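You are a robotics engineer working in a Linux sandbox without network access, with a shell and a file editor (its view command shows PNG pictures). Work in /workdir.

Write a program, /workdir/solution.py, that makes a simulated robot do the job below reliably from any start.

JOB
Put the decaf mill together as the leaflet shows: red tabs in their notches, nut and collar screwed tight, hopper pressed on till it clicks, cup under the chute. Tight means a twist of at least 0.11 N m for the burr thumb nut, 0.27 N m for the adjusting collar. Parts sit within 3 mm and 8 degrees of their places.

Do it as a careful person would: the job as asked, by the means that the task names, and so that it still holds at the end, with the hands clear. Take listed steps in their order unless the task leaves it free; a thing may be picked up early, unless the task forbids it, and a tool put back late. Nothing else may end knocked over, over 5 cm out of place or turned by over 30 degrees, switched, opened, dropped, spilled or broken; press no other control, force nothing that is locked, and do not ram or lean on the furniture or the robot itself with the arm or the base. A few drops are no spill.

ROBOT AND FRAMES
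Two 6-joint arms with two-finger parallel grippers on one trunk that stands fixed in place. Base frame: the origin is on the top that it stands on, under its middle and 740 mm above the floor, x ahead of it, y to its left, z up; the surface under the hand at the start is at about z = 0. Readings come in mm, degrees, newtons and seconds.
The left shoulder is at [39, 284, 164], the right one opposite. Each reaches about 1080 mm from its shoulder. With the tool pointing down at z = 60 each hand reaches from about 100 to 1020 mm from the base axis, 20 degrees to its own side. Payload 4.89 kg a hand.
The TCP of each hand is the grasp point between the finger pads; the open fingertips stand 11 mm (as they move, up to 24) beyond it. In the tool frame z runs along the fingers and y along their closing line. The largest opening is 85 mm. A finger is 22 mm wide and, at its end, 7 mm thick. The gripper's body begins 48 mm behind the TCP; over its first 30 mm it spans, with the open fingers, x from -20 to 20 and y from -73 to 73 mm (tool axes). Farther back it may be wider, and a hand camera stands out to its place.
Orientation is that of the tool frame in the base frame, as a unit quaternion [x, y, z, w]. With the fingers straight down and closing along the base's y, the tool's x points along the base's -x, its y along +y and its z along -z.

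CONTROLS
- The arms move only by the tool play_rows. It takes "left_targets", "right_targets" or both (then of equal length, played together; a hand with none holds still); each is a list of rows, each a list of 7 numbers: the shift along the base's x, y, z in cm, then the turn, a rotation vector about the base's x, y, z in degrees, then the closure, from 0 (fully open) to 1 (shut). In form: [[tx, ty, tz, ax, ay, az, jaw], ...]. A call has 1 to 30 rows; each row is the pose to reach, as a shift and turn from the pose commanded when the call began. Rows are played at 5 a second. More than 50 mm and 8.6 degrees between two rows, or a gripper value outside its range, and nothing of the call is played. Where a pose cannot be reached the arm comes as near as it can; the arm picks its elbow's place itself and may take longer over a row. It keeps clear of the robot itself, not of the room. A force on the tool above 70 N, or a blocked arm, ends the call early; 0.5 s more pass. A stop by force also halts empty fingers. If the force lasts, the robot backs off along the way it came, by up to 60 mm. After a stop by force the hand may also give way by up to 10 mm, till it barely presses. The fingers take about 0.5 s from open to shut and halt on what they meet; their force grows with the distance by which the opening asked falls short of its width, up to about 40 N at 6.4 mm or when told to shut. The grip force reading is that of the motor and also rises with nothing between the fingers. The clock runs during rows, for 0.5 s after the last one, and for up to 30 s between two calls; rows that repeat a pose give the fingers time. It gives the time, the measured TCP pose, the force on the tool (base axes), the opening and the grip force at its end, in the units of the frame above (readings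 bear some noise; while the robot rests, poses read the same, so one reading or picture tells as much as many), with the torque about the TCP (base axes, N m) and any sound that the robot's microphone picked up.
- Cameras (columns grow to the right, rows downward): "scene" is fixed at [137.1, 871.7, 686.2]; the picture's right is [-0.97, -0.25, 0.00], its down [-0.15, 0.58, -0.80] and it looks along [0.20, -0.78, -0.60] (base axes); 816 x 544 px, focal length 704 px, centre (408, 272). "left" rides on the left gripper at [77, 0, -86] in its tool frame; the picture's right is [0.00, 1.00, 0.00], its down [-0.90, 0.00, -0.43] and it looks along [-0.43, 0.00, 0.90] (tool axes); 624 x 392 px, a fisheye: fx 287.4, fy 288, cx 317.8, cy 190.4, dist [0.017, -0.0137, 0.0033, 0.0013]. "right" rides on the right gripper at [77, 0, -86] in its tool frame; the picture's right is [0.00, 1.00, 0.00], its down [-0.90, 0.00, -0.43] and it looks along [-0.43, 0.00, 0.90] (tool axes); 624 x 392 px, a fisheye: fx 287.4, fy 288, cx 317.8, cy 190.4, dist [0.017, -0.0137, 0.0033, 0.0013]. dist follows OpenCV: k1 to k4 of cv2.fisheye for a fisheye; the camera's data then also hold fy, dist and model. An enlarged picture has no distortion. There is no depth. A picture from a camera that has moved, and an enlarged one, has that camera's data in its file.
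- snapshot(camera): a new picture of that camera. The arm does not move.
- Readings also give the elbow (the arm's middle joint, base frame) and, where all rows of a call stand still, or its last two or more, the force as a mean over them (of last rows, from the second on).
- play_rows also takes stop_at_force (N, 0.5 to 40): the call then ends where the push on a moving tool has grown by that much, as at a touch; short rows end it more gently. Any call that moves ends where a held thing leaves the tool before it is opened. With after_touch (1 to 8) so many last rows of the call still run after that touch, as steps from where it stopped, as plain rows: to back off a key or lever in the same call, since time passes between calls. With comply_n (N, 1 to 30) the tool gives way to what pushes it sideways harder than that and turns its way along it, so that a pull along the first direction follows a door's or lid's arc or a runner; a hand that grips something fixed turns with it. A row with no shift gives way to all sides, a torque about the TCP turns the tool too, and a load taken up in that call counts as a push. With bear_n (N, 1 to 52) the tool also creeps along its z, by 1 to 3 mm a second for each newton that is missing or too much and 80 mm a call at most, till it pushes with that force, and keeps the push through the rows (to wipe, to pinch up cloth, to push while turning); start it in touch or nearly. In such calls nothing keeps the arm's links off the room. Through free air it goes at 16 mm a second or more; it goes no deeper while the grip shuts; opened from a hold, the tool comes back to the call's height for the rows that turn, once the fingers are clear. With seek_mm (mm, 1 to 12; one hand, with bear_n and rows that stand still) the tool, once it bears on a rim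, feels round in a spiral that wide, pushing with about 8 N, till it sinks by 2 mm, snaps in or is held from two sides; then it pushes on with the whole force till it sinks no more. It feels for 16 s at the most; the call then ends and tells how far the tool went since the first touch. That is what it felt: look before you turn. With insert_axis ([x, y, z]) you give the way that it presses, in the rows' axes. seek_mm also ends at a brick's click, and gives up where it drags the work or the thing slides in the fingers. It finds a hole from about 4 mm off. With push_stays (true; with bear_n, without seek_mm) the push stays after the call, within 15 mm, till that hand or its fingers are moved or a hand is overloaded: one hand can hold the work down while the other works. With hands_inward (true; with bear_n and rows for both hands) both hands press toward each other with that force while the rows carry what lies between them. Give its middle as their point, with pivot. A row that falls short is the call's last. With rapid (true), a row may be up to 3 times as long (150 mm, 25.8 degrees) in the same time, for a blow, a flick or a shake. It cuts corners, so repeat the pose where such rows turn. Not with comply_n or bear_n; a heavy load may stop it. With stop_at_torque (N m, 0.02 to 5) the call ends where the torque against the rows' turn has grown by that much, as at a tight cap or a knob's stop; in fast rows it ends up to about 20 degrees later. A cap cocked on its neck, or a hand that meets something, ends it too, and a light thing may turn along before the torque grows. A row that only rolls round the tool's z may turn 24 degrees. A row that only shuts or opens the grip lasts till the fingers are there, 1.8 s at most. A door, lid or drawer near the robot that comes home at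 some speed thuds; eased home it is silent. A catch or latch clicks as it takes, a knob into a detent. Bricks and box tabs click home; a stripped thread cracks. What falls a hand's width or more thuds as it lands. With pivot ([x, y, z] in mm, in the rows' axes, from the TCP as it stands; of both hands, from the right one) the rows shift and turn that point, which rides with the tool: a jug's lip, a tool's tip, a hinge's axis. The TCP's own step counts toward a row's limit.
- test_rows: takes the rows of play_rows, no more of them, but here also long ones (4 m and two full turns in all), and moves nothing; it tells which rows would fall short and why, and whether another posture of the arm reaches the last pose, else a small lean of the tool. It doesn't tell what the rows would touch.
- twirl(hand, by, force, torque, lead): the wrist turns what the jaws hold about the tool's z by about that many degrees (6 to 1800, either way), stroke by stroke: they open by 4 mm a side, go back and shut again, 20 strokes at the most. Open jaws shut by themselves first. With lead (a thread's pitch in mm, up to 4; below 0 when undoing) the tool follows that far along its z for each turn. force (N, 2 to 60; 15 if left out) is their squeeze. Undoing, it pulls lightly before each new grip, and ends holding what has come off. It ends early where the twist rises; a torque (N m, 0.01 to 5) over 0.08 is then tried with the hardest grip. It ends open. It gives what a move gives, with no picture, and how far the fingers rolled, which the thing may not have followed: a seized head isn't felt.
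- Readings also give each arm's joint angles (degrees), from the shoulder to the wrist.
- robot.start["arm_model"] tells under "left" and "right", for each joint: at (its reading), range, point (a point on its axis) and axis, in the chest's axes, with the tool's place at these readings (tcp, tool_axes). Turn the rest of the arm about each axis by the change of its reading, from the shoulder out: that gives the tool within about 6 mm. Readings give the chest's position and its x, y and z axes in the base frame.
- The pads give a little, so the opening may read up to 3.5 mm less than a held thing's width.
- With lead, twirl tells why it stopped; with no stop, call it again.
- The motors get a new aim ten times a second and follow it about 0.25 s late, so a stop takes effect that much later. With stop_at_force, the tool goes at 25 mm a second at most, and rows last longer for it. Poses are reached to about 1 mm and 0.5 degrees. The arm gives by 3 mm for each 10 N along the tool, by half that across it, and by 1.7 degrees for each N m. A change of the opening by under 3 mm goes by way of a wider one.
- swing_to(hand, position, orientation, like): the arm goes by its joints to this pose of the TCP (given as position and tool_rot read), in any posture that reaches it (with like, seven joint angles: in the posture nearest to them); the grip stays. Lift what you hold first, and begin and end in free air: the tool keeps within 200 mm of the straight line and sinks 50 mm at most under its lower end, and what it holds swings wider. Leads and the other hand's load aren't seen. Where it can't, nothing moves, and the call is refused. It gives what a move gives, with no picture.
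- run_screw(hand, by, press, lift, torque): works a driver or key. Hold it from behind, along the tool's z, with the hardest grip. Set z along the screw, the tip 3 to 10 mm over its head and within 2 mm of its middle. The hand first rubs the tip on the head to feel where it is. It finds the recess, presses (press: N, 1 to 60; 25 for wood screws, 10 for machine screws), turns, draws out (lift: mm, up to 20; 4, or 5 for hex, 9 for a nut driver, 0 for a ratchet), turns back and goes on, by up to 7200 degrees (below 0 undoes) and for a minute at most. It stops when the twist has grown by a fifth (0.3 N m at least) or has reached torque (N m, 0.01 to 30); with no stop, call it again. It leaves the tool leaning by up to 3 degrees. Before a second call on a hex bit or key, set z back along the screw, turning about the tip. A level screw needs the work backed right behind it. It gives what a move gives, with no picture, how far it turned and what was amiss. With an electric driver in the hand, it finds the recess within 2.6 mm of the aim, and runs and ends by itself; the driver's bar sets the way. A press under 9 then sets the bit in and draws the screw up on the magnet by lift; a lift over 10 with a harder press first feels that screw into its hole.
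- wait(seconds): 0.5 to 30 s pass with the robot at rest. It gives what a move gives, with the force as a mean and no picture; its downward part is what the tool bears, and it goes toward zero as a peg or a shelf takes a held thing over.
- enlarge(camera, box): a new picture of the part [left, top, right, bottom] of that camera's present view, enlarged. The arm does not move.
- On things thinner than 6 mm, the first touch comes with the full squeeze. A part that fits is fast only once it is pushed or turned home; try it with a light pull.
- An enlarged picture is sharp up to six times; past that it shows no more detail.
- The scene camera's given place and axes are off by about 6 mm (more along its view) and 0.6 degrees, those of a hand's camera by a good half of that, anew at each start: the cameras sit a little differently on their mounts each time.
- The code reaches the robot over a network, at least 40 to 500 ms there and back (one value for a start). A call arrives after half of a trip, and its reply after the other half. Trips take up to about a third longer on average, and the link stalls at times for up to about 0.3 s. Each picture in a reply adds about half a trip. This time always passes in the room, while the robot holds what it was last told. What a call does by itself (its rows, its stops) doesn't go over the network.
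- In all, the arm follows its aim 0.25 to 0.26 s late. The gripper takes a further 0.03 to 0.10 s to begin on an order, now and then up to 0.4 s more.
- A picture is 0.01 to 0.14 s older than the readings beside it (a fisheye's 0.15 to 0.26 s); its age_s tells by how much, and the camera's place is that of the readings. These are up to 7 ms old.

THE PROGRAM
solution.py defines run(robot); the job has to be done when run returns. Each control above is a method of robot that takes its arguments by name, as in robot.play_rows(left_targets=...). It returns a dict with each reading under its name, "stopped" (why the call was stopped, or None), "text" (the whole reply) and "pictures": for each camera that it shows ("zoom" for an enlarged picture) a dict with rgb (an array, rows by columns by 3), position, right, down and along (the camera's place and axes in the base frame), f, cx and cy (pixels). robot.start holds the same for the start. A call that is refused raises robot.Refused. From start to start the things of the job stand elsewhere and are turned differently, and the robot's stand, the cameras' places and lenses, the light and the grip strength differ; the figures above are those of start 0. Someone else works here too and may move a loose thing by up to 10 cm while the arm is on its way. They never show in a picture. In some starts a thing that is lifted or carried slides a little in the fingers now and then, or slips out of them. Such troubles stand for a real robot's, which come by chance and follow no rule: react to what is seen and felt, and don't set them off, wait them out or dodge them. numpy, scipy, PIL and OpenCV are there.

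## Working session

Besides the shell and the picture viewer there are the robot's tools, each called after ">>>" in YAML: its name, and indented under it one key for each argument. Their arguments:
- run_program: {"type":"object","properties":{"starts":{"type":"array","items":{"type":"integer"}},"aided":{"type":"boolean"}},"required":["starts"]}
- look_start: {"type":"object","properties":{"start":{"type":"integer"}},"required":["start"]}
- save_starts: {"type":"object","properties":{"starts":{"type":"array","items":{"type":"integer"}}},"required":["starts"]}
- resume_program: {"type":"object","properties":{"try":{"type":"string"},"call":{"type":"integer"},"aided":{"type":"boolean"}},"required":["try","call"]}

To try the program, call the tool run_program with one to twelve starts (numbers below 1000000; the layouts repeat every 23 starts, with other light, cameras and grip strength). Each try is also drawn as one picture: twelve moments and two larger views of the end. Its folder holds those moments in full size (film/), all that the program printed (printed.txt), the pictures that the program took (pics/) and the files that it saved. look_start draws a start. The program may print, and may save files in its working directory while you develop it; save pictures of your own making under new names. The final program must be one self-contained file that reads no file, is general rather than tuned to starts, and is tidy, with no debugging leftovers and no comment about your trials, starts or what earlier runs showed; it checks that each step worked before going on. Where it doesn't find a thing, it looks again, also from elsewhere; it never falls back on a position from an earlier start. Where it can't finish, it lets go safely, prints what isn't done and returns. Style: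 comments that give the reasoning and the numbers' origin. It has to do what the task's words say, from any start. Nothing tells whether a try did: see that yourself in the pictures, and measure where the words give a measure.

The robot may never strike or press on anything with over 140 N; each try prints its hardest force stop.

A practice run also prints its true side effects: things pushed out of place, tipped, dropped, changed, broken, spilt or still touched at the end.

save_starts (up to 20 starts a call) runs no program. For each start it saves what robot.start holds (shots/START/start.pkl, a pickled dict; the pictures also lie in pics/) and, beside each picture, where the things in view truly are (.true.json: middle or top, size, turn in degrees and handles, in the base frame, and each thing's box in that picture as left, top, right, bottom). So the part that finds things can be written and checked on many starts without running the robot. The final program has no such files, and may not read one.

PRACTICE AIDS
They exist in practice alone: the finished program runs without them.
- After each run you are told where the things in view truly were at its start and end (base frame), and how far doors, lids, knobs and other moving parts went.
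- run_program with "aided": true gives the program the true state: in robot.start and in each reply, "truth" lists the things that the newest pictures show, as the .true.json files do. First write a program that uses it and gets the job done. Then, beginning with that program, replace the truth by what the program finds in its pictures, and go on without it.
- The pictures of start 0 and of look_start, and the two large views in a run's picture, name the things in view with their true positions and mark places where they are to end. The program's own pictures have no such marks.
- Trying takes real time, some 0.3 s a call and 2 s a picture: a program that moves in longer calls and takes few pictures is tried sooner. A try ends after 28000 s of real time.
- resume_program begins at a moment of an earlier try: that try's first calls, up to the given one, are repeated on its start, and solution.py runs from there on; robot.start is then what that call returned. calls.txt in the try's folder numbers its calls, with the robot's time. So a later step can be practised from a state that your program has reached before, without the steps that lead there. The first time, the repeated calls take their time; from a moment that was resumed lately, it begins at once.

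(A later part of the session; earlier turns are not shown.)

```bash
cd /workdir && cat src/5_rig* src/4_kin*
```

```text
class Rig:
    """The robot's controls, in poses of the base frame, with paths kept clear of the room."""

    ROOMY = 14  # mm kept from everything on the way; long moves end up to 3 mm off
    SHY = 18  # and so much more from the big links, or the robot's own guard stops the arm short

    def __init__(self, robot):
        self.robot, self.now = robot, robot.start
        self.jaw = {hand: float(np.clip(1 - self.gap(hand) / 85, 0, 1)) for hand in HANDS}
        self.held = dict.fromkeys(HANDS)  # a part's name and its pose in the tool frame
        self.room = {}  # name: list of Blocks
        self.floor = 0.0  # the wrist and hand stay above this height
        self.mounts = {hand: Pose() for hand in HANDS}  # true camera, seen from the stated one
        self.lens = {hand: robot.start["pictures"][hand] for hand in HANDS}
        self.camera = {hand: self.tool(hand).inverse() @ camera_pose(self.lens[hand]) for hand in HANDS}
        self.random = np.random.default_rng(0)
        self.sounds = []

    # --- readings

    def tool(self, hand):
        return Pose(self.now[hand + "_position"], Rotation.from_quat(self.now[hand + "_tool_rot"]).as_matrix())

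    def joints(self, hand):
        return np.delete(np.array(self.now[hand + "_joint angles"], float), 2)  # the third is a dummy

    def gap(self, hand):
        return float(self.now[hand + "_finger_gap"])

    def force(self, hand):
        return np.array(self.now[hand + "_force"], float)

    def call(self, control, **arguments):
        """Work a control; gives the reason for a stop, or None."""
        try:
            self.now = getattr(self.robot, control)(**arguments)
        except self.robot.Refused as refusal:
            raise Trouble(f"{control} was refused: {refusal}") from refusal
        if self.now.get("heard"):
            self.sounds.append(self.now["heard"])
        if "left the tool" in (self.now["stopped"] or ""):
            raise Trouble("it slipped out of the fingers")
        return self.now["stopped"]

    # --- pictures

    def aiming(self, hand, point, R, distance, row=0.0):
        """The tool pose that has `point` on the camera's axis, or `row` degrees above it."""
        camera = self.camera[hand]
        return Pose(point - R @ camera(distance * (turn(row * X) @ Z)), R)

    def enlarge(self, hand, box):
        box = np.clip(np.round(box), 0, [624, 392, 624, 392]).astype(int).tolist()
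        data = self.robot.enlarge(camera=hand, box=box)["pictures"]["zoom"]
        # The camera's pose is given with more digits than the tool's, so take the tool's from it.
        return Picture(data, hand, self.mounts, camera_pose(data) @ self.camera[hand].inverse(), self.gap(hand))

    def photo(self, hand, point, radius):
        """An enlarged picture of the ball of this radius round a point."""
        q = (self.tool(hand) @ self.camera[hand] @ self.mounts[hand]).inverse()(point)
        lens = self.lens[hand]
        off_axis = np.arctan2(np.hypot(q[0], q[1]), q[2])  # the fisheye is equidistant to 1 %
        middle = np.array([lens["cx"], lens["cy"]]) + lens["f"] * off_axis * unit(q[:2])
        half = np.clip(lens["f"] * np.arctan(radius / norm(q)), 48, 150)  # 48: no more detail below
        middle = np.clip(middle, half, np.array([624, 392]) - half)
        return self.enlarge(hand, np.concatenate([middle - half, middle + half]))

    # --- moves

    def play(self, hand, poses, opening=None, **options):
        """Run through tool poses; gives the reason for a stop, or None."""
        if opening is not None:
            self.jaw[hand] = float(np.clip(1 - opening / 85, 0, 1))
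        start = self.tool(hand)
        for first in range(0, len(poses), 30):
            rows = [np.concatenate([(pose.p - start.p) / 10, turn_of(pose.R @ start.R.T), [self.jaw[hand]]]).tolist()
                    for pose in poses[first:first + 30]]
            if self.call("play_rows", **{hand + "_targets": rows}, **options):
                return self.now["stopped"]
            start = poses[first + len(rows) - 1]
        return None

    def line(self, hand, goal, step=20.0, degrees=6.0, **options):
        """Go straight to a pose, `step` mm or `degrees` a row (rows are 0.2 s)."""
        start = self.tool(hand)
        count = int(np.ceil(max(norm(goal.p - start.p) / step, norm(turn_of(goal.R @ start.R.T)) / degrees, 1)))
        return self.play(hand, [start.toward(goal, k / count) for k in range(1, count + 1)], **options)

    def glide(self, hand, goal, step=20.0, **options):
        """A line through what should be free air."""
        stopped = self.line(hand, goal, step, **options)
        if stopped or norm(self.tool(hand).p - goal.p) > 6:
            raise Trouble(f"the {hand} hand was held up on its way ({stopped or 'out of reach'})")

    def settle(self, hand, goal):
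        """Each move ends up to a millimetre off, so correct by the readings, ever more gently."""
        for attempt in range(5):
            tool = self.tool(hand)
            off = (goal.p - tool.p) @ goal.R
            if norm(off * [1, 1, 0.5]) < 0.55 + 0.15 * attempt and norm(turn_of(goal.R @ tool.R.T)) < 0.6:
                return
            self.glide(hand, tool.toward(goal, 0.5 if attempt else 0.9), step=4)

    def grip(self, hand, opening):
        self.play(hand, [self.tool(hand)], opening)

    def open_wide(self, hand):
        if self.gap(hand) < 80 and not self.held[hand]:
            self.rise(hand)
            self.grip(hand, 85)

    # --- paths

    def fence(self, ahead):
        """Keep the arms short of a wall ahead, and on the right within 250 mm of the arm's base."""
        self.room["walls"] = [Block(Pose(), (ahead, -3000, -100), (3000, 3000, 3000)),
                              Block(Pose(), (-3000, -3000, -100), (3000, -670, 3000))]

    def carried(self, hand):
        """Balls, in the tool frame, that fill the hand and what it holds."""
        balls = hand_balls(self.gap(hand))
        return np.vstack([balls, part_balls(*self.held[hand])]) if self.held[hand] else balls

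    def clearance(self, hand, joints, carried=None, ignore=(), partner=True, floor=None):
        """For rows of joint angles, the least distance (mm) to the room, the robot and itself."""
        carried = self.carried(hand) if carried is None else carried
        centres, radii, link = arm_balls(hand, joints, carried)
        least = self._apart(centres, radii, link >= 3, centres, radii + self.SHY, link <= 1)
        least = np.minimum(least, self._apart(centres, radii, link == 4, centres, radii, link == 2))
        balls, size, of = arm_balls(other(hand), self.joints(other(hand)), self.carried(other(hand)))
        counted = (of >= 0) if partner else np.arange(len(of)) < 4  # its first four cannot make way
        least = np.minimum(least, self._apart(centres, radii + self.SHY / 2 * (link <= 2), link >= 0,
                                              balls, size + self.SHY * (of <= 2), counted))
        lowest = (centres[:, link > 1, 2] - radii[link > 1]).min(axis=1)
        least = np.minimum(least, lowest - (self.floor if floor is None else floor))
        moving, size = centres[:, link > 0], radii[link > 0]
        for block in MAST + FEET + [b for name, blocks in self.room.items() if name not in ignore for b in blocks]:
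            least = np.minimum(least, (block.distance(moving) - size).min(axis=1))
        # Rows can only steer the arm while its wrist is well ahead of the base's axis.
        side, _, _, palm = links(joints)[:4]
        return np.minimum(least, np.sum((palm - BASE) * np.cross(side, Z), axis=1) - 70)

    @staticmethod
    def _apart(a, size_a, of_a, b, size_b, of_b):
        a, b = a[:, of_a], b[:, of_b]
        squares = (a * a).sum(-1)[:, :, None] + (b * b).sum(-1)[:, None] - 2 * a @ b.transpose(0, 2, 1)
        return (np.sqrt(np.maximum(squares, 0)) - size_a[of_a][:, None] - size_b[of_b]).min(axis=(1, 2))

    def rate(self, hand, tools, **conditions):
        """The clearance of each tool pose; far below zero for those out of reach."""
        found = [joints_for(hand, tool) for tool in tools]
        reached = [k for k, q in enumerate(found) if q is not None]
        least = np.full(len(tools), -999.0)
        for first in range(0, len(reached), 200):
            batch = reached[first:first + 200]
            least[batch] = self.clearance(hand, np.array([found[k] for k in batch]), **conditions)
        return least

    def effort(self, hand, tools):
        """How far the joints have to turn, in all, to each of these reachable poses."""
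        return np.abs([joints_for(hand, tool) for tool in tools] - self.joints(hand)) @ [1, 1, 1, 0.5, 0.5, 0.4]

    def find_path(self, hand, goal):
        """Joint waypoints to `goal`: direct, else over the top, else by two growing trees."""
        start = self.joints(hand)
        near_ends = np.minimum(self.clearance(hand, np.array([start, goal])), self.ROOMY) - 1

        def free(a, b):
            way = np.linspace(a, b, int(np.abs(b - a) @ [1, 1, 0.8, 0.4, 0.4, 0.15] / 1.2) + 2)
            # Near an end that is itself tight, ask for no more room than that end has.
            needed = [room + 0.7 * np.abs(way - end)[:, :5].max(axis=1) for room, end in zip(near_ends, (start, goal))]
            return bool(np.all(self.clearance(hand, way) >= np.minimum(np.minimum(*needed), self.ROOMY - 1)))

        def raised(joints, height):
            tool = tool_at(hand, joints)
            high = joints_for(hand, tool.shifted(Z * max(height - tool.p[2], 0)))
            return joints if high is None else high

        def shortened(path):
            short = [path[0]]
            while len(path) > 1:
                path = path[next(k for k in range(len(path) - 1, 0, -1) if k == 1 or free(path[0], path[k])):]
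                short.append(path[0])
            return short

        for height in (0, 150, 240, 330, 420):
            path = [start, raised(start, height), raised(goal, height), goal]
            if all(free(a, b) for a, b in zip(path, path[1:])):
                return shortened(path)
        trees = [[[start]], [[goal]]]  # each entry is a whole path from its root
        low = np.maximum(np.minimum(start, goal) - [50, 50, 50, 70, 25, 40], LOWEST)
        high = np.minimum(np.maximum(start, goal) + [50, 30, 30, 50, 25, 40], HIGHEST)
        for k in range(700):
            target = self.random.uniform(low, high)
            branch = min(trees[k % 2], key=lambda path: norm(path[-1] - target))
            target = branch[-1] + (target - branch[-1]) * min(1, self.random.uniform(10, 60) / norm(target - branch[-1]))
            if free(branch[-1], target):
                trees[k % 2].append(branch + [target])
                facing = min(trees[1 - k % 2], key=lambda path: norm(path[-1] - target))
                if free(facing[-1], target):
                    path = branch + [target] + facing[::-1]
                    return shortened(path[::-1] if k % 2 else path)
        raise NoWay(f"no clear path for the {hand} arm")

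    def follow(self, hand, path, speed):
        """Play joint waypoints as rows of at most `speed` mm, easing in and out of each leg."""
        poses, true_start = [], self.tool(hand)
        for a, b in zip(path, path[1:]):
            fine = [tool_at(hand, q) for q in np.linspace(a, b, 25)]
            effort = np.cumsum([0] + [max(norm(v.p - u.p) / speed, norm(turn_of(v.R @ u.R.T)) / 7.5,
                                          np.abs(b - a)[:4].max() / 24 / 7.0, 1e-6) for u, v in zip(fine, fine[1:])])
            count = int(np.ceil(effort[-1])) + 1
            strides = np.array([0.5] + [1] * (count - 2) + [0.5])
            shares = np.interp(np.cumsum(strides) / strides.sum() * effort[-1], effort, np.linspace(0, 1, 25))
            poses += [tool_at(hand, a + share * (b - a)) for share in shares]
        slip = true_start.p - tool_at(hand, path[0]).p  # the joints read to 0.1 degree only
        stopped = self.play(hand, [pose.shifted(slip) for pose in poses])
        if stopped or norm(self.tool(hand).p - poses[-1].p) > 12:
            raise Trouble(f"the {hand} arm did not get where it was sent ({stopped})")

    def make_way(self, hand, tools):
        """Park the other arm, by the smallest move, where it leaves these tool poses free."""
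        idle = other(hand)
        wanted = [q for q in (joints_for(hand, tool) for tool in tools) if q is not None]
        centres, radii, _ = arm_balls(hand, np.array(wanted), self.carried(hand))
        centres, radii = centres.reshape(1, -1, 3), np.tile(radii, len(wanted))

        def room_left(joints):
            balls, size, link = arm_balls(idle, joints, self.carried(idle))
            return self._apart(balls, size, link >= 0, centres, radii, radii > 0)

        present = self.joints(idle)
        enough = min(65, 0.9 * min(np.hypot(*(centres[0] - BASE * MIRROR[idle])[:, :2].T) - radii - 64))
        if room_left(present)[0] >= enough:
            return
        # Postures with the tool pointing down: an easy one, a drawn-in one and two upright ones.
        parks = np.array([(pan, lean, bend, lean + bend, 90, np.clip(present[5], -90, 90))
                          for pan in range(-150, 151, 15) for lean, bend in ((-15, 95), (-35, 105), (-25, 60), (-5, 25))],
                         float)
        parks = parks[self.clearance(idle, parks) > 30]
        left = np.array([room_left(park)[0] for park in parks])
        cost = np.abs(parks - present) @ [1, 0.5, 0.5, 0, 0, 0] + 20 * np.maximum(enough - left, 0)
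        for park in parks[np.argsort(cost)[:3]]:
            try:
                return self.follow(idle, self.find_path(idle, park), 42)
            except NoWay:
                continue
        raise NoWay(f"the {idle} arm cannot get out of the way")

    def lifted(self, hand, tool):
        """The pose straight above, at which all that the hand carries is at travelling height."""
        balls = self.carried(hand)
        return tool.shifted(Z * max(self.floor + self.ROOMY + 1 - np.min(tool(balls[:, :3])[:, 2] - balls[:, 3]), 0))

    def rise(self, hand):
        above = self.lifted(hand, self.tool(hand))
        if above.p[2] > self.tool(hand).p[2] + 4:
            self.glide(hand, above)

    def withdraw(self, hand):
        """Draw the arm in, high up on its own side."""
        self.rise(hand)
        self.follow(hand, self.find_path(hand, np.array([0.0, -25, 100, 75, 90, 0])), 30)

    def travel(self, hand, goal, then=()):
        """Go to a tool pose by a clear path; `then` are poses that are to be free afterwards.

        Below travelling height the hand goes only straight up, or feels its way straight down."""
        above = self.lifted(hand, goal)
        joints = joints_for(hand, above)
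        if joints is None:
            raise Trouble(f"a pose is out of the {hand} arm's reach")
        self.rise(hand)
        for crowded in (False, True):
            try:
                self.make_way(hand, [above, goal, *then])
                path = self.find_path(hand, joints)
                break
            except NoWay:
                if crowded:
                    raise
                self.withdraw(hand)  # with the arms close together, each may block the other
        self.follow(hand, path, 30 if self.held[hand] else 42)
        if above.p[2] > goal.p[2] + 1:
            self.glide(hand, goal, stop_at_force=6)


# ---------------------------------------------------------------------------------------------
# The arms' geometry. The robot keeps clear of itself but not of the room, so paths are checked
# here. Lengths are those of robot.start["arm_model"]; the right arm mirrors the left one.
# Joints: base, shoulder, elbow, three of the wrist.
# ---------------------------------------------------------------------------------------------

BASE = np.array([60.0, 420.0, 164.0])
UPPER_ARM, FOREARM, WRIST, HAND = 425.0, 392.0, 100.0, 242.0
UPPER_ARM_SIDE, FOREARM_SIDE, WRIST_SIDE = 138.0, 7.0, 134.0  # offsets from the base axis
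MIRROR = {"left": np.array([1.0, 1, 1]), "right": np.array([1.0, -1, 1])}
# The joints' ranges less 5 degrees; the middle wrist joint also keeps off its singular 0.
LOWEST = np.array([-165.0, -90, 12, -61, 18, -170])
HIGHEST = np.array([165.0, 107, 159, 268, 162, 170])


def links(joints):
    """For rows of joint angles of a left arm: its sideways axis, joint centres and tool frames."""
    q = np.radians(np.atleast_2d(joints)).T[:, :, None]
    ahead = np.cos(q[0]) * X - np.sin(q[0]) * Y
    side = np.sin(q[0]) * X + np.cos(q[0]) * Y

    def leaning(a):
        return np.sin(a) * ahead + np.cos(a) * Z

    elbow = BASE + UPPER_ARM * leaning(q[1])
    wrist = elbow + FOREARM * leaning(q[1] + q[2])
    pitch = q[1] + q[2] - q[3] + np.pi / 2
    neck = leaning(pitch)
    palm = wrist - WRIST_SIDE * side + WRIST * neck
    z = np.sin(q[4]) * leaning(pitch + np.pi / 2) - np.cos(q[4]) * side
    x = -np.cos(q[5]) * neck + np.sin(q[5]) * np.cross(z, neck)
    return side, elbow, wrist, palm, palm + HAND * z, np.stack([x, np.cross(z, x), z], axis=-1)


def tool_at(hand, joints):
    place, axes = (part[0] for part in links(joints)[-2:])
    flip = MIRROR[hand]
    return Pose(place * flip, flip[:, None] * axes * flip)


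def joints_for(hand, tool):
    """Joint angles for a tool pose, in the posture that the arms start in; None if out of reach."""
    flip = MIRROR[hand]
    x, _, z = (flip[:, None] * tool.R * flip).T
    palm = tool.p * flip - HAND * z - BASE
    out = np.hypot(palm[0], palm[1])
    if out < WRIST_SIDE + 5:
        return None
    pan = np.arctan2(palm[1], palm[0]) + np.arcsin(WRIST_SIDE / out)
    ahead, side = np.array([np.cos(pan), np.sin(pan), 0]), np.array([-np.sin(pan), np.cos(pan), 0])
    neck = unit(np.cross(z, side))
    r, h = (palm - WRIST * neck) @ ahead, (palm - WRIST * neck) @ Z
    cosine = (r * r + h * h - UPPER_ARM ** 2 - FOREARM ** 2) / (2 * UPPER_ARM * FOREARM)
    if abs(cosine) > 1:
        return None
    bend = np.arccos(cosine)
    lean = np.arctan2(r, h) - np.arctan2(FOREARM * np.sin(bend), UPPER_ARM + FOREARM * cosine)
    pitch = np.arctan2(neck @ ahead, neck @ Z)
    q = np.degrees([-pan, lean, bend, lean + bend - pitch + np.pi / 2, np.arccos(np.clip(-z @ side, -1, 1)),
                    np.arctan2(x @ np.cross(z, neck), -x @ neck)])
    q[0], q[3] = wrap(q[0]), wrap(q[3] - 104) + 104
    return q if np.all((q >= LOWEST) & (q <= HIGHEST)) else None


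def hand_balls(gap):
    """Balls (x, y, z, radius) in the tool frame that fill the gripper and its camera."""
    tip, inner = tip_reach(gap), gap / 2
    balls = [(0, 0, -140, 41), (0, 0, -112, 40), (78, 0, -92, 23), (50, 0, -108, 14), (-36, 0, -100, 22),
             (0, 0, -68, 21)]
    for s in (-1, 1):
        balls += [(x, s * (inner + 3.5), tip - z, 3.6) for x in (-7.5, 0, 7.5) for z in (3.5, 10, 18)]
        balls += [(x, s * (inner + 7), tip - z, 7.2) for x in (-4, 4) for z in (13, 24, 34)]
        balls += [(x, s * (inner + 8), tip - 46, 11) for x in (-9, 9)]
        balls += [(0, s * (inner + 19), tip - 50, 13), (0, s * (47 + gap / 8), tip - 72, 15),
                  (0, s * (52 + gap / 12), -84, 15), (0, s * 22, -72, 22)]
    return np.array(balls, float)


def part_balls(name, pose):
    """Two rings of balls that fill a part."""
    shape = PARTS[name].shape
    size = min(shape.radius, shape.height / 2, 12)
    centres = np.vstack([circle(shape.radius - size, z, 10) for z in (size, shape.height - size)])
    return np.column_stack([pose(centres), np.full(len(centres), 1.3 * size)])


def arm_balls(hand, joints, carried):
    """Balls that fill the arm: centres (rows of joints, balls, 3), radii, and each one's link.

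    Links: 0 shoulder, 1 upper arm, 2 elbow and forearm, 3 wrist, 4 what the tool frame carries."""
    side, elbow, wrist, palm, tcp, axes = links(joints)
    base, z = BASE + 0 * side, axes[:, :, 2]
    neck = wrist - WRIST_SIDE * side
    rods = ((0, base - 120 * Z, base + 10 * Z, 64, 4),
            (0, base - 40 * side, base - 150 * side, 63, 4),
            (1, base - UPPER_ARM_SIDE * side, elbow - UPPER_ARM_SIDE * side, 56, 10),
            (2, elbow - 150 * side, elbow - 10 * side, 63, 4),
            (2, elbow - FOREARM_SIDE * side, wrist - FOREARM_SIDE * side, 45, 10),
            (3, wrist + 12 * side, neck, 44, 4),
            (3, neck - 0.2 * (palm - neck), palm, 44, 4),
            (3, palm - 20 * z, palm + 70 * z, 43, 3))
    centres = [a[:, None] + (b - a)[:, None] * np.linspace(0, 1, n)[:, None] for _, a, b, _, n in rods]
    centres.append(tcp[:, None] + np.einsum("nij,bj->nbi", axes, carried[:, :3] * MIRROR[hand]))
    radii = np.concatenate([[r] * n for *_, r, n in rods] + [carried[:, 3]])
    link = np.concatenate([[k] * n for k, *_, n in rods] + [[4] * len(carried)])
    return np.concatenate(centres, axis=1) * MIRROR[hand], radii, link


class Block:
    """An obstacle: a box between two corners, or with `round` the cylinder that fits in it."""

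    def __init__(self, pose, low, high, round=False):
        self.local = (pose @ Pose(np.add(low, high) / 2)).inverse()
        self.half, self.round = np.subtract(high, low) / 2, round

    def distance(self, points):
        q = np.abs(self.local(points))
        if self.round:
            q = np.stack([np.hypot(q[..., 0], q[..., 1]), q[..., 2]], axis=-1)
        q = q - self.half[-q.shape[-1]:]
        return np.linalg.norm(np.maximum(q, 0), axis=-1) + np.minimum(q.max(axis=-1), 0)


# The camera mast on the trunk: foot, bracket, leaning pole and head.
MAST = [Block(Pose(), (-52, -52, 0), (52, 52, 95), round=True),
        Block(Pose(), (-105, -29, 85), (70, 29, 116)),
        Block(Pose((5, 0, 110), turn(-12.5 * Y)), (-22, -22, 0), (22, 22, 720), round=True),
        Block(Pose(), (-200, -70, 780), (-60, 70, 950))]
FEET = [Block(Pose((60, side * 420, 0)), (-76, -76, 0), (76, 76, 40), round=True) for side in (-1, 1)]
```

```bash
cd /workdir && cat src/1_* src/2a* src/2b*
```

```text
import contextlib
import itertools

import cv2
import numpy as np
from scipy.spatial.transform import Rotation

HANDS = ("left", "right")
X, Y, Z = np.eye(3)
DOWN = np.diag([-1.0, 1.0, -1.0])  # fingers down, closing along y, camera on the robot's side


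class Trouble(Exception):
    """A step did not work out. The message says what was seen or felt."""


class NoWay(Trouble):
    """No clear path was found; nothing has moved."""


def other(hand):
    return HANDS[hand == "left"]


def norm(v):
    return float(np.linalg.norm(v))


def unit(v):
    return np.asarray(v, float) / (np.linalg.norm(v, axis=-1, keepdims=True) + 1e-12)


def turn(vector):
    """Rotation matrix of a rotation vector in degrees."""
    return cv2.Rodrigues(np.radians(np.asarray(vector, float)))[0]


def turn_of(matrix):
    """Rotation vector, in degrees, of a rotation matrix."""
    return Rotation.from_matrix(matrix).as_rotvec(degrees=True)


def swing(a, b):
    """The shortest rotation that takes direction a to direction b."""
    a, b = unit(a), unit(b)
    axis = np.cross(a, b)
    if norm(axis) < 1e-9:
        return np.eye(3) if a @ b > 0 else turn(180 * unit(np.cross(a, [0.3, 0.5, 0.8])))
    return turn(unit(axis) * np.degrees(np.arctan2(norm(axis), a @ b)))


def angle(a, b):
    return float(np.degrees(np.arccos(np.clip(unit(a) @ unit(b), -1, 1))))


def wrap(degrees, period=360):
    return (degrees + period / 2) % period - period / 2


def heading(v):
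    return float(np.degrees(np.arctan2(v[1], v[0])))


def circle(radius, z, count, start=0.0):
    a = np.linspace(0, 2 * np.pi, count, endpoint=False) + start
    return np.column_stack([radius * np.cos(a), radius * np.sin(a), np.full(count, z)])


class Pose:
    """A rigid placement: `a @ b` chains two, `a(points)` maps points."""

    def __init__(self, p=(0, 0, 0), R=None):
        self.p = np.array(p, float)
        self.R = np.eye(3) if R is None else np.array(R, float)

    def __matmul__(self, inner):
        return Pose(self(inner.p), self.R @ inner.R)

    def __call__(self, points):
        return np.asarray(points, float) @ self.R.T + self.p

    def inverse(self):
        return Pose(-self.p @ self.R, self.R.T)

    def shifted(self, by):
        return Pose(self.p + by, self.R)

    def turned(self, rotation, about):
        return Pose(about + rotation @ (self.p - about), rotation @ self.R)

    def toward(self, goal, share):
        return Pose(self.p + share * (goal.p - self.p), turn(share * turn_of(goal.R @ self.R.T)) @ self.R)

    @property
    def axis(self):
        return self.R[:, 2]


# ---------------------------------------------------------------------------------------------
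# Shapes. All sizes are in mm, measured on enlarged pictures of the parts; z = 0 is the foot.
# ---------------------------------------------------------------------------------------------

class Shape:
    """Turned sections, plus straight edges and boxes, with the edges that they show to an eye.

    sections: outlines of (radius, z) corners, which hide what lies behind them
    rims:     circles (radius, z) that show as edges
    walls:    (radius, z, radius, z) of cylinders and cones whose outline shows
    lines:    straight edges, as two points;  boxes: (low corner, high corner), which hide too"""

    GRID = 0.25

    def __init__(self, sections=(), rims=(), walls=(), lines=(), boxes=()):
        self.sections, self.rims, self.walls = list(sections), list(rims), list(walls)
        self.lines, self.boxes = list(lines), [np.array(b, float) for b in boxes]
        corners = np.array([c for s in self.sections for c in s] + self.rims + [(0, 0)], float)
        self.radius, self.height = corners.max(axis=0)
        solid = np.zeros((int(self.height / self.GRID) + 6, int(self.radius / self.GRID) + 4), np.uint8)
        for section in self.sections:
            cv2.fillPoly(solid, [np.round(np.array(section) / self.GRID + [0, 2]).astype(np.int32)], 1)
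        self.solid = cv2.erode(solid, np.ones((5, 5), np.uint8)) > 0  # so that no edge hides itself
        points, tangents, numbers = [], [], []
        for number, (radius, z) in enumerate(self.rims):
            points.append(circle(radius, z, int(24 + 2 * radius), start=number))
            tangents.append(np.cross(Z, points[-1]) / radius)
            numbers += [number] * len(points[-1])
        for number, ends in enumerate(self.lines, len(self.rims)):
            points.append(self._along(*np.array(ends, float)))
            tangents.append(np.tile(unit(np.subtract(ends[1], ends[0])), (len(points[-1]), 1)))
            numbers += [number] * len(points[-1])
        self.fixed = np.vstack(points), np.vstack(tangents), np.array(numbers, int)
        self.span = np.linalg.norm(self.fixed[0] - Z * self.height / 2, axis=1).max()

    @staticmethod
    def _along(a, b):
        count = int(np.clip(norm(b - a) / 2, 3, 24))
        return a + (b - a) * (np.arange(count)[:, None] + 0.5) / count

    def hides(self, points, eye):
        """Which points (in the shape's frame) lie behind the shape."""
        hidden = hidden_by(self.boxes, points, eye)
        if self.sections and len(points):
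            rays = unit(eye - points)
            # March along each ray through the ball that holds the sections.
            low = min(z for section in self.sections for _, z in section)
            middle, size = Z * (low + self.height) / 2, np.hypot(self.radius, (self.height - low) / 2)
            nearest = np.sum((middle - points) * rays, axis=1)
            way = np.maximum(nearest - size, 0.4)[:, None] + np.arange(0, 2 * size, 0.9)
            x, y, z = (points[:, k, None] + way * rays[:, k, None] for k in range(3))
            rows = np.clip(z / self.GRID + 2.5, 0, self.solid.shape[0] - 1).astype(int)
            columns = np.minimum(np.hypot(x, y) / self.GRID + 0.5, self.solid.shape[1] - 1).astype(int)
            hidden |= self.solid[rows, columns].any(axis=1)
        return hidden

    def edges(self, eye, most=9999):
        """Points, tangents and edge numbers of all that an eye (in the shape's frame) sees."""
        points, tangents, numbers = ([part] for part in self.fixed)
        out, bearing = np.hypot(eye[0], eye[1]) + 1e-6, np.arctan2(eye[1], eye[0])
        for number, (r0, z0, r1, z1) in enumerate(self.walls, len(self.rims) + len(self.lines)):
            # A cone's outline is where the ray from the eye touches it.
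            cosine = (r0 + (r1 - r0) / (z1 - z0) * (eye[2] - z0)) / out
            for a in bearing + np.arccos(cosine) * np.array([-1, 1]) if abs(cosine) < 0.95 else ():
                radial = np.array([np.cos(a), np.sin(a), 0])
                ends = r0 * radial + z0 * Z, r1 * radial + z1 * Z
                points.append(self._along(*ends))
                tangents.append(np.tile(unit(ends[1] - ends[0]), (len(points[-1]), 1)))
                numbers.append(np.full(len(points[-1]), number))
        total = sum(map(len, numbers))
        some = np.linspace(0, total - 1, min(total, most)).astype(int)
        points, tangents, numbers = np.vstack(points)[some], np.vstack(tangents)[some], np.concatenate(numbers)[some]
        endways = np.abs(np.sum(unit(eye - points) * tangents, axis=1)) > 0.97
        keep = ~self.hides(points, eye) & ~endways
        return points[keep], tangents[keep], numbers[keep]

    def resting(self, axis):
        """Its pose when it lies on z = 0 with its axis this way and its middle over the origin."""
        radii, heights = np.transpose(self.rims)
        lowest = np.min(heights * axis[2] - radii * np.hypot(axis[0], axis[1]))
        return Pose([*(-axis[:2] * self.height / 2), -lowest], swing(Z, axis))


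def tip_reach(gap):
    """How far the fingertips stand beyond the TCP at an opening (found by touching the table)."""
    return float(np.interp(gap, [0, 17, 34, 51, 68.7, 85], [24.0, 24.1, 22.8, 20.5, 16.5, 10.8]))


def finger_boxes(gap):
    """The pads, their backs, the links and the palm, in the tool frame, a little too large."""
    tip, inner = tip_reach(gap), gap / 2
    boxes = [((-20, -40, -80), (20, 40, -46))]
    for side in (-1, 1):
        for half, y0, y1, z0, z1 in ((11.5, inner - 0.3, inner + 8, tip - 39, tip + 0.7),
                                     (9, inner, inner + 14, tip - 45, tip - 5),
                                     (20, min(inner, 14), inner + 32, -60, tip - 36)):
            boxes.append(((-half, min(side * y0, side * y1), z0), (half, max(side * y0, side * y1), z1)))
    return np.array(boxes, float)



def tube(inner, outer, z0, z1):
    return [(inner, z0), (outer, z0), (outer, z1), (inner, z1)]


class Part:
    """shape:  as it stands on the table, the way up that it is fitted
    skin:   a circle (radius, z) within it, where its colour is read
    colour: its lightness and warmth against the table's (see `tone`), and their spreads
    grip:   height of the fingertips above its foot, and the opening that it then reads
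    entry:  height of its foot above the table where it meets the close fit that guides it
    seat:   height of its foot above the table once it is on the mill"""

    def __init__(self, title, shape, skin, colour, grip, entry, seat):
        self.title, self.shape, self.entry, self.seat = title, shape, entry, seat
        self.skin = circle(*skin, count=10)
        self.tone, self.tone_spread = np.reshape(colour, (2, 2))
        self.tips, self.width = grip
        self.middle = Z * shape.height / 2
        # The least share of its edges that a true match shows; clear plastic has faint ones.
        self.clear = 0.35 if shape.sections else 0.17
        outline = shape.rims + [end for wall in shape.walls for end in (wall[:2], wall[2:])]
        self.waist = Z * np.mean([z for radius, z in outline if radius > shape.radius - 1.2])  # where it is widest


PARTS = {  # in the leaflet's order
    "sweeper": Part("grounds sweeper", Shape(
        [tube(4.3, 21.5, 0, 2.6), tube(4.3, 8, 0, 13.7)],
        [(21.6, 0.8), (21.6, 2.3), (8, 13.5), (4.35, 13.7), (5.5, 0)], [(8, 6, 8, 13.5)]),
        skin=(14, 1.5), colour=(0, -0.13, 0.25, 0.06), grip=(7.5, 15.7), entry=167, seat=125),
    "cone": Part("cone burr", Shape(
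        [[(4.3, 0), (15, 0), (14, 9.5), (8.7, 18), (4.3, 18)]],
        [(15.1, 0.3), (8.7, 18), (4.35, 18), (4.35, 0)], [(15.1, 0, 14, 9.5), (14, 9.5, 8.7, 18)]),
        skin=(9, 7), colour=(-0.6, -0.18, 0.3, 0.09), grip=(3, 28), entry=167, seat=139),
    "nut": Part("burr thumb nut", Shape(
        [[(4.2, 0), (9.4, 0), (9.4, 11), (8, 13.2), (4, 14.4), (0, 14.6), (0, 11), (4.2, 11)]],
        [(9.4, 0.1), (9.1, 10.9), (7.9, 13.2), (4.3, 0), (4, 14.4)], [(9.4, 0, 9.4, 11)]),
        skin=(5, 7), colour=(-0.25, 0.55, 0.4, 0.15), grip=(3.5, 18.4), entry=167, seat=157),
    "ring": Part("ring burr", Shape(
        [tube(17, 22.4, 0, 35.6), tube(17, 27.4, 5.6, 10.7)],
        [(22.3, 35.2), (16.9, 35.6), (27.4, 10.6), (27.4, 5.8), (22.3, 0.4), (16.9, 0)], [(22.4, 11, 22.4, 35)]),
        skin=(20, 20), colour=(-0.96, -0.15, 0.3, 0.1), grip=(18, 43.6), entry=136, seat=131),
    "collar": Part("adjusting collar", Shape(
        [tube(28.3, 29.9, 0, 17.6), tube(23, 29.9, 13.7, 17.6)],
        [(29.9, 17.4), (23, 17.5), (29.9, 0.3), (23, 13.7), (28.3, 0)], [(29.9, 0, 29.9, 17.4)]),
        skin=(27, 16), colour=(-0.05, -0.15, 0.45, 0.09), grip=(6, 59.4), entry=153, seat=129),
    "seal": Part("hopper seal", Shape(
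        [tube(22.7, 27.5, 1, 8), tube(23.6, 26.6, 0, 9)],
        [(27.6, 7.8), (27.6, 0.8), (26.8, 9), (23.6, 9.1), (22.9, 1)], [(27.6, 1, 27.6, 8)]),
        skin=(24.6, 5), colour=(-0.5, 0.82, 0.35, 0.22), grip=(2.5, 53.5), entry=167, seat=147),
    "hopper": Part("small hopper", Shape(  # clear plastic: it hides nothing
        [], [(39, 72), (37, 71.8), (25.1, 0), (23.3, 0.2), (37.1, 38), (23.3, 13.7)],
        [(39, 38, 39, 72), (25.1, 14, 39, 38), (25.1, 0, 25.1, 14)]),
        skin=(31, 27), colour=(-0.55, 0.1, 0.2, 0.1), grip=(50, 79), entry=167, seat=156),
    "lid": Part("small hopper lid", Shape(
        [tube(0, 36, 0, 7), tube(0, 41, 6.7, 9.2), tube(0, 11, 7, 26.5)],
        [(41.1, 9.1), (41.1, 7.4), (11, 25.6), (36, 0.5)], [(11, 9.5, 11, 25.6)]),
        skin=(25, 7), colour=(-0.9, -0.19, 0.35, 0.07), grip=(13, 22.4), entry=228, seat=221),
    "cup": Part("grounds cup", Shape(
        [tube(25.6, 27, 0, 55), tube(0, 27, 0, 1.6)],
        [(26.9, 55), (25.9, 55), (27.1, 1.6), (25.6, 1.6)], [(27.1, 1.5, 27.1, 55)]),
        skin=(26, 30), colour=(-0.42, -0.11, 0.28, 0.12), grip=(30, 53.2), entry=19, seat=14),
}
TAB = (27.5, 3.0, 17)  # the ring's two red tabs, on its y axis: radius, height, width in degrees

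# The mill's frame: origin on the table under the shaft, x toward the chute, notches on the y axis.
PLATE, BODY = ((-60, -54.3, 0), (128, 54.3, 14)), ((-55, -50, 0), (45, 50, 125))
CHUTE = ((40, -13, 83), (77, 13, 121))
HOLDER = 82.0  # from the shaft to the middle of the cup's place


def mill_shape(fitted=(), outline=False):
    """The burr seat and shaft with the parts now on them; with `outline` also plate and chute."""
    sections = [tube(23, 28, 124.8, 136.1), [(0, 125), (4, 125), (4, 165.8), (2.8, 167), (0, 167)]]
    rims, walls = [(23, 136.1), (27.95, 136.1), (2.85, 167), (28, 124.8)], [(4, 135, 4, 155)]
    lines = [((x, s * 23.2, 136.1), (x, s * 27.2, 136.1)) for x in (-5, 5) for s in (-1, 1)]
    for part in (PARTS[name] for name in fitted if name != "cup"):
        sections += [np.add(section, (0, part.seat)) for section in part.shape.sections]
        rims += [(radius, z + part.seat) for radius, z in part.shape.rims]
        walls += [np.add(wall, (0, part.seat, 0, part.seat)) for wall in part.shape.walls]
    if outline:
        lines += [((x, -48, z), (x, 48, z)) for x in (-60, 128) for z in (1, 13.2)]
        lines += [((x, s * 54.3, z), (x + 86, s * 54.3, z)) for x in (-54, 36) for s in (-1, 1) for z in (1, 13.2)]
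        lines += [((46, s * 12.7, 119), (75.5, s * 12.7, 98)) for s in (-1, 1)] + [((75.5, -12, 98), (75.5, 12, 98))]
    return Shape(sections, rims, walls, lines, [np.add(box, [[0.5, 0.5, 0], [-0.5, -0.5, -1]]) for box in (PLATE, BODY)])


# The boards that most parts lie on, and the leaflet: an easel whose face, with its printed grid,
# leans back at 59 degrees from the middle of its lower edge.
BOARD_BOX = ((-125, -105, 0), (125, 105, 8))
BOARD = Shape(lines=[((s * 125, -100, 7), (s * 125, 100, 7)) for s in (-1, 1)]
              + [((-120, s * 105, 7), (120, s * 105, 7)) for s in (-1, 1)])
FACE, FACE_BOX = Pose(R=turn(-59 * Y)), ((0, -212, -165), (308, 212, 3))
LEAFLET = Shape(lines=[FACE([(up, -202, 0), (up, 202, 0)]) for up in (0, 8, 95, 183, 271)]
                + [FACE([(8, y, 0), (271, y, 0)]) for y in (-210, -202, -101, 0, 101, 202, 210)])
```

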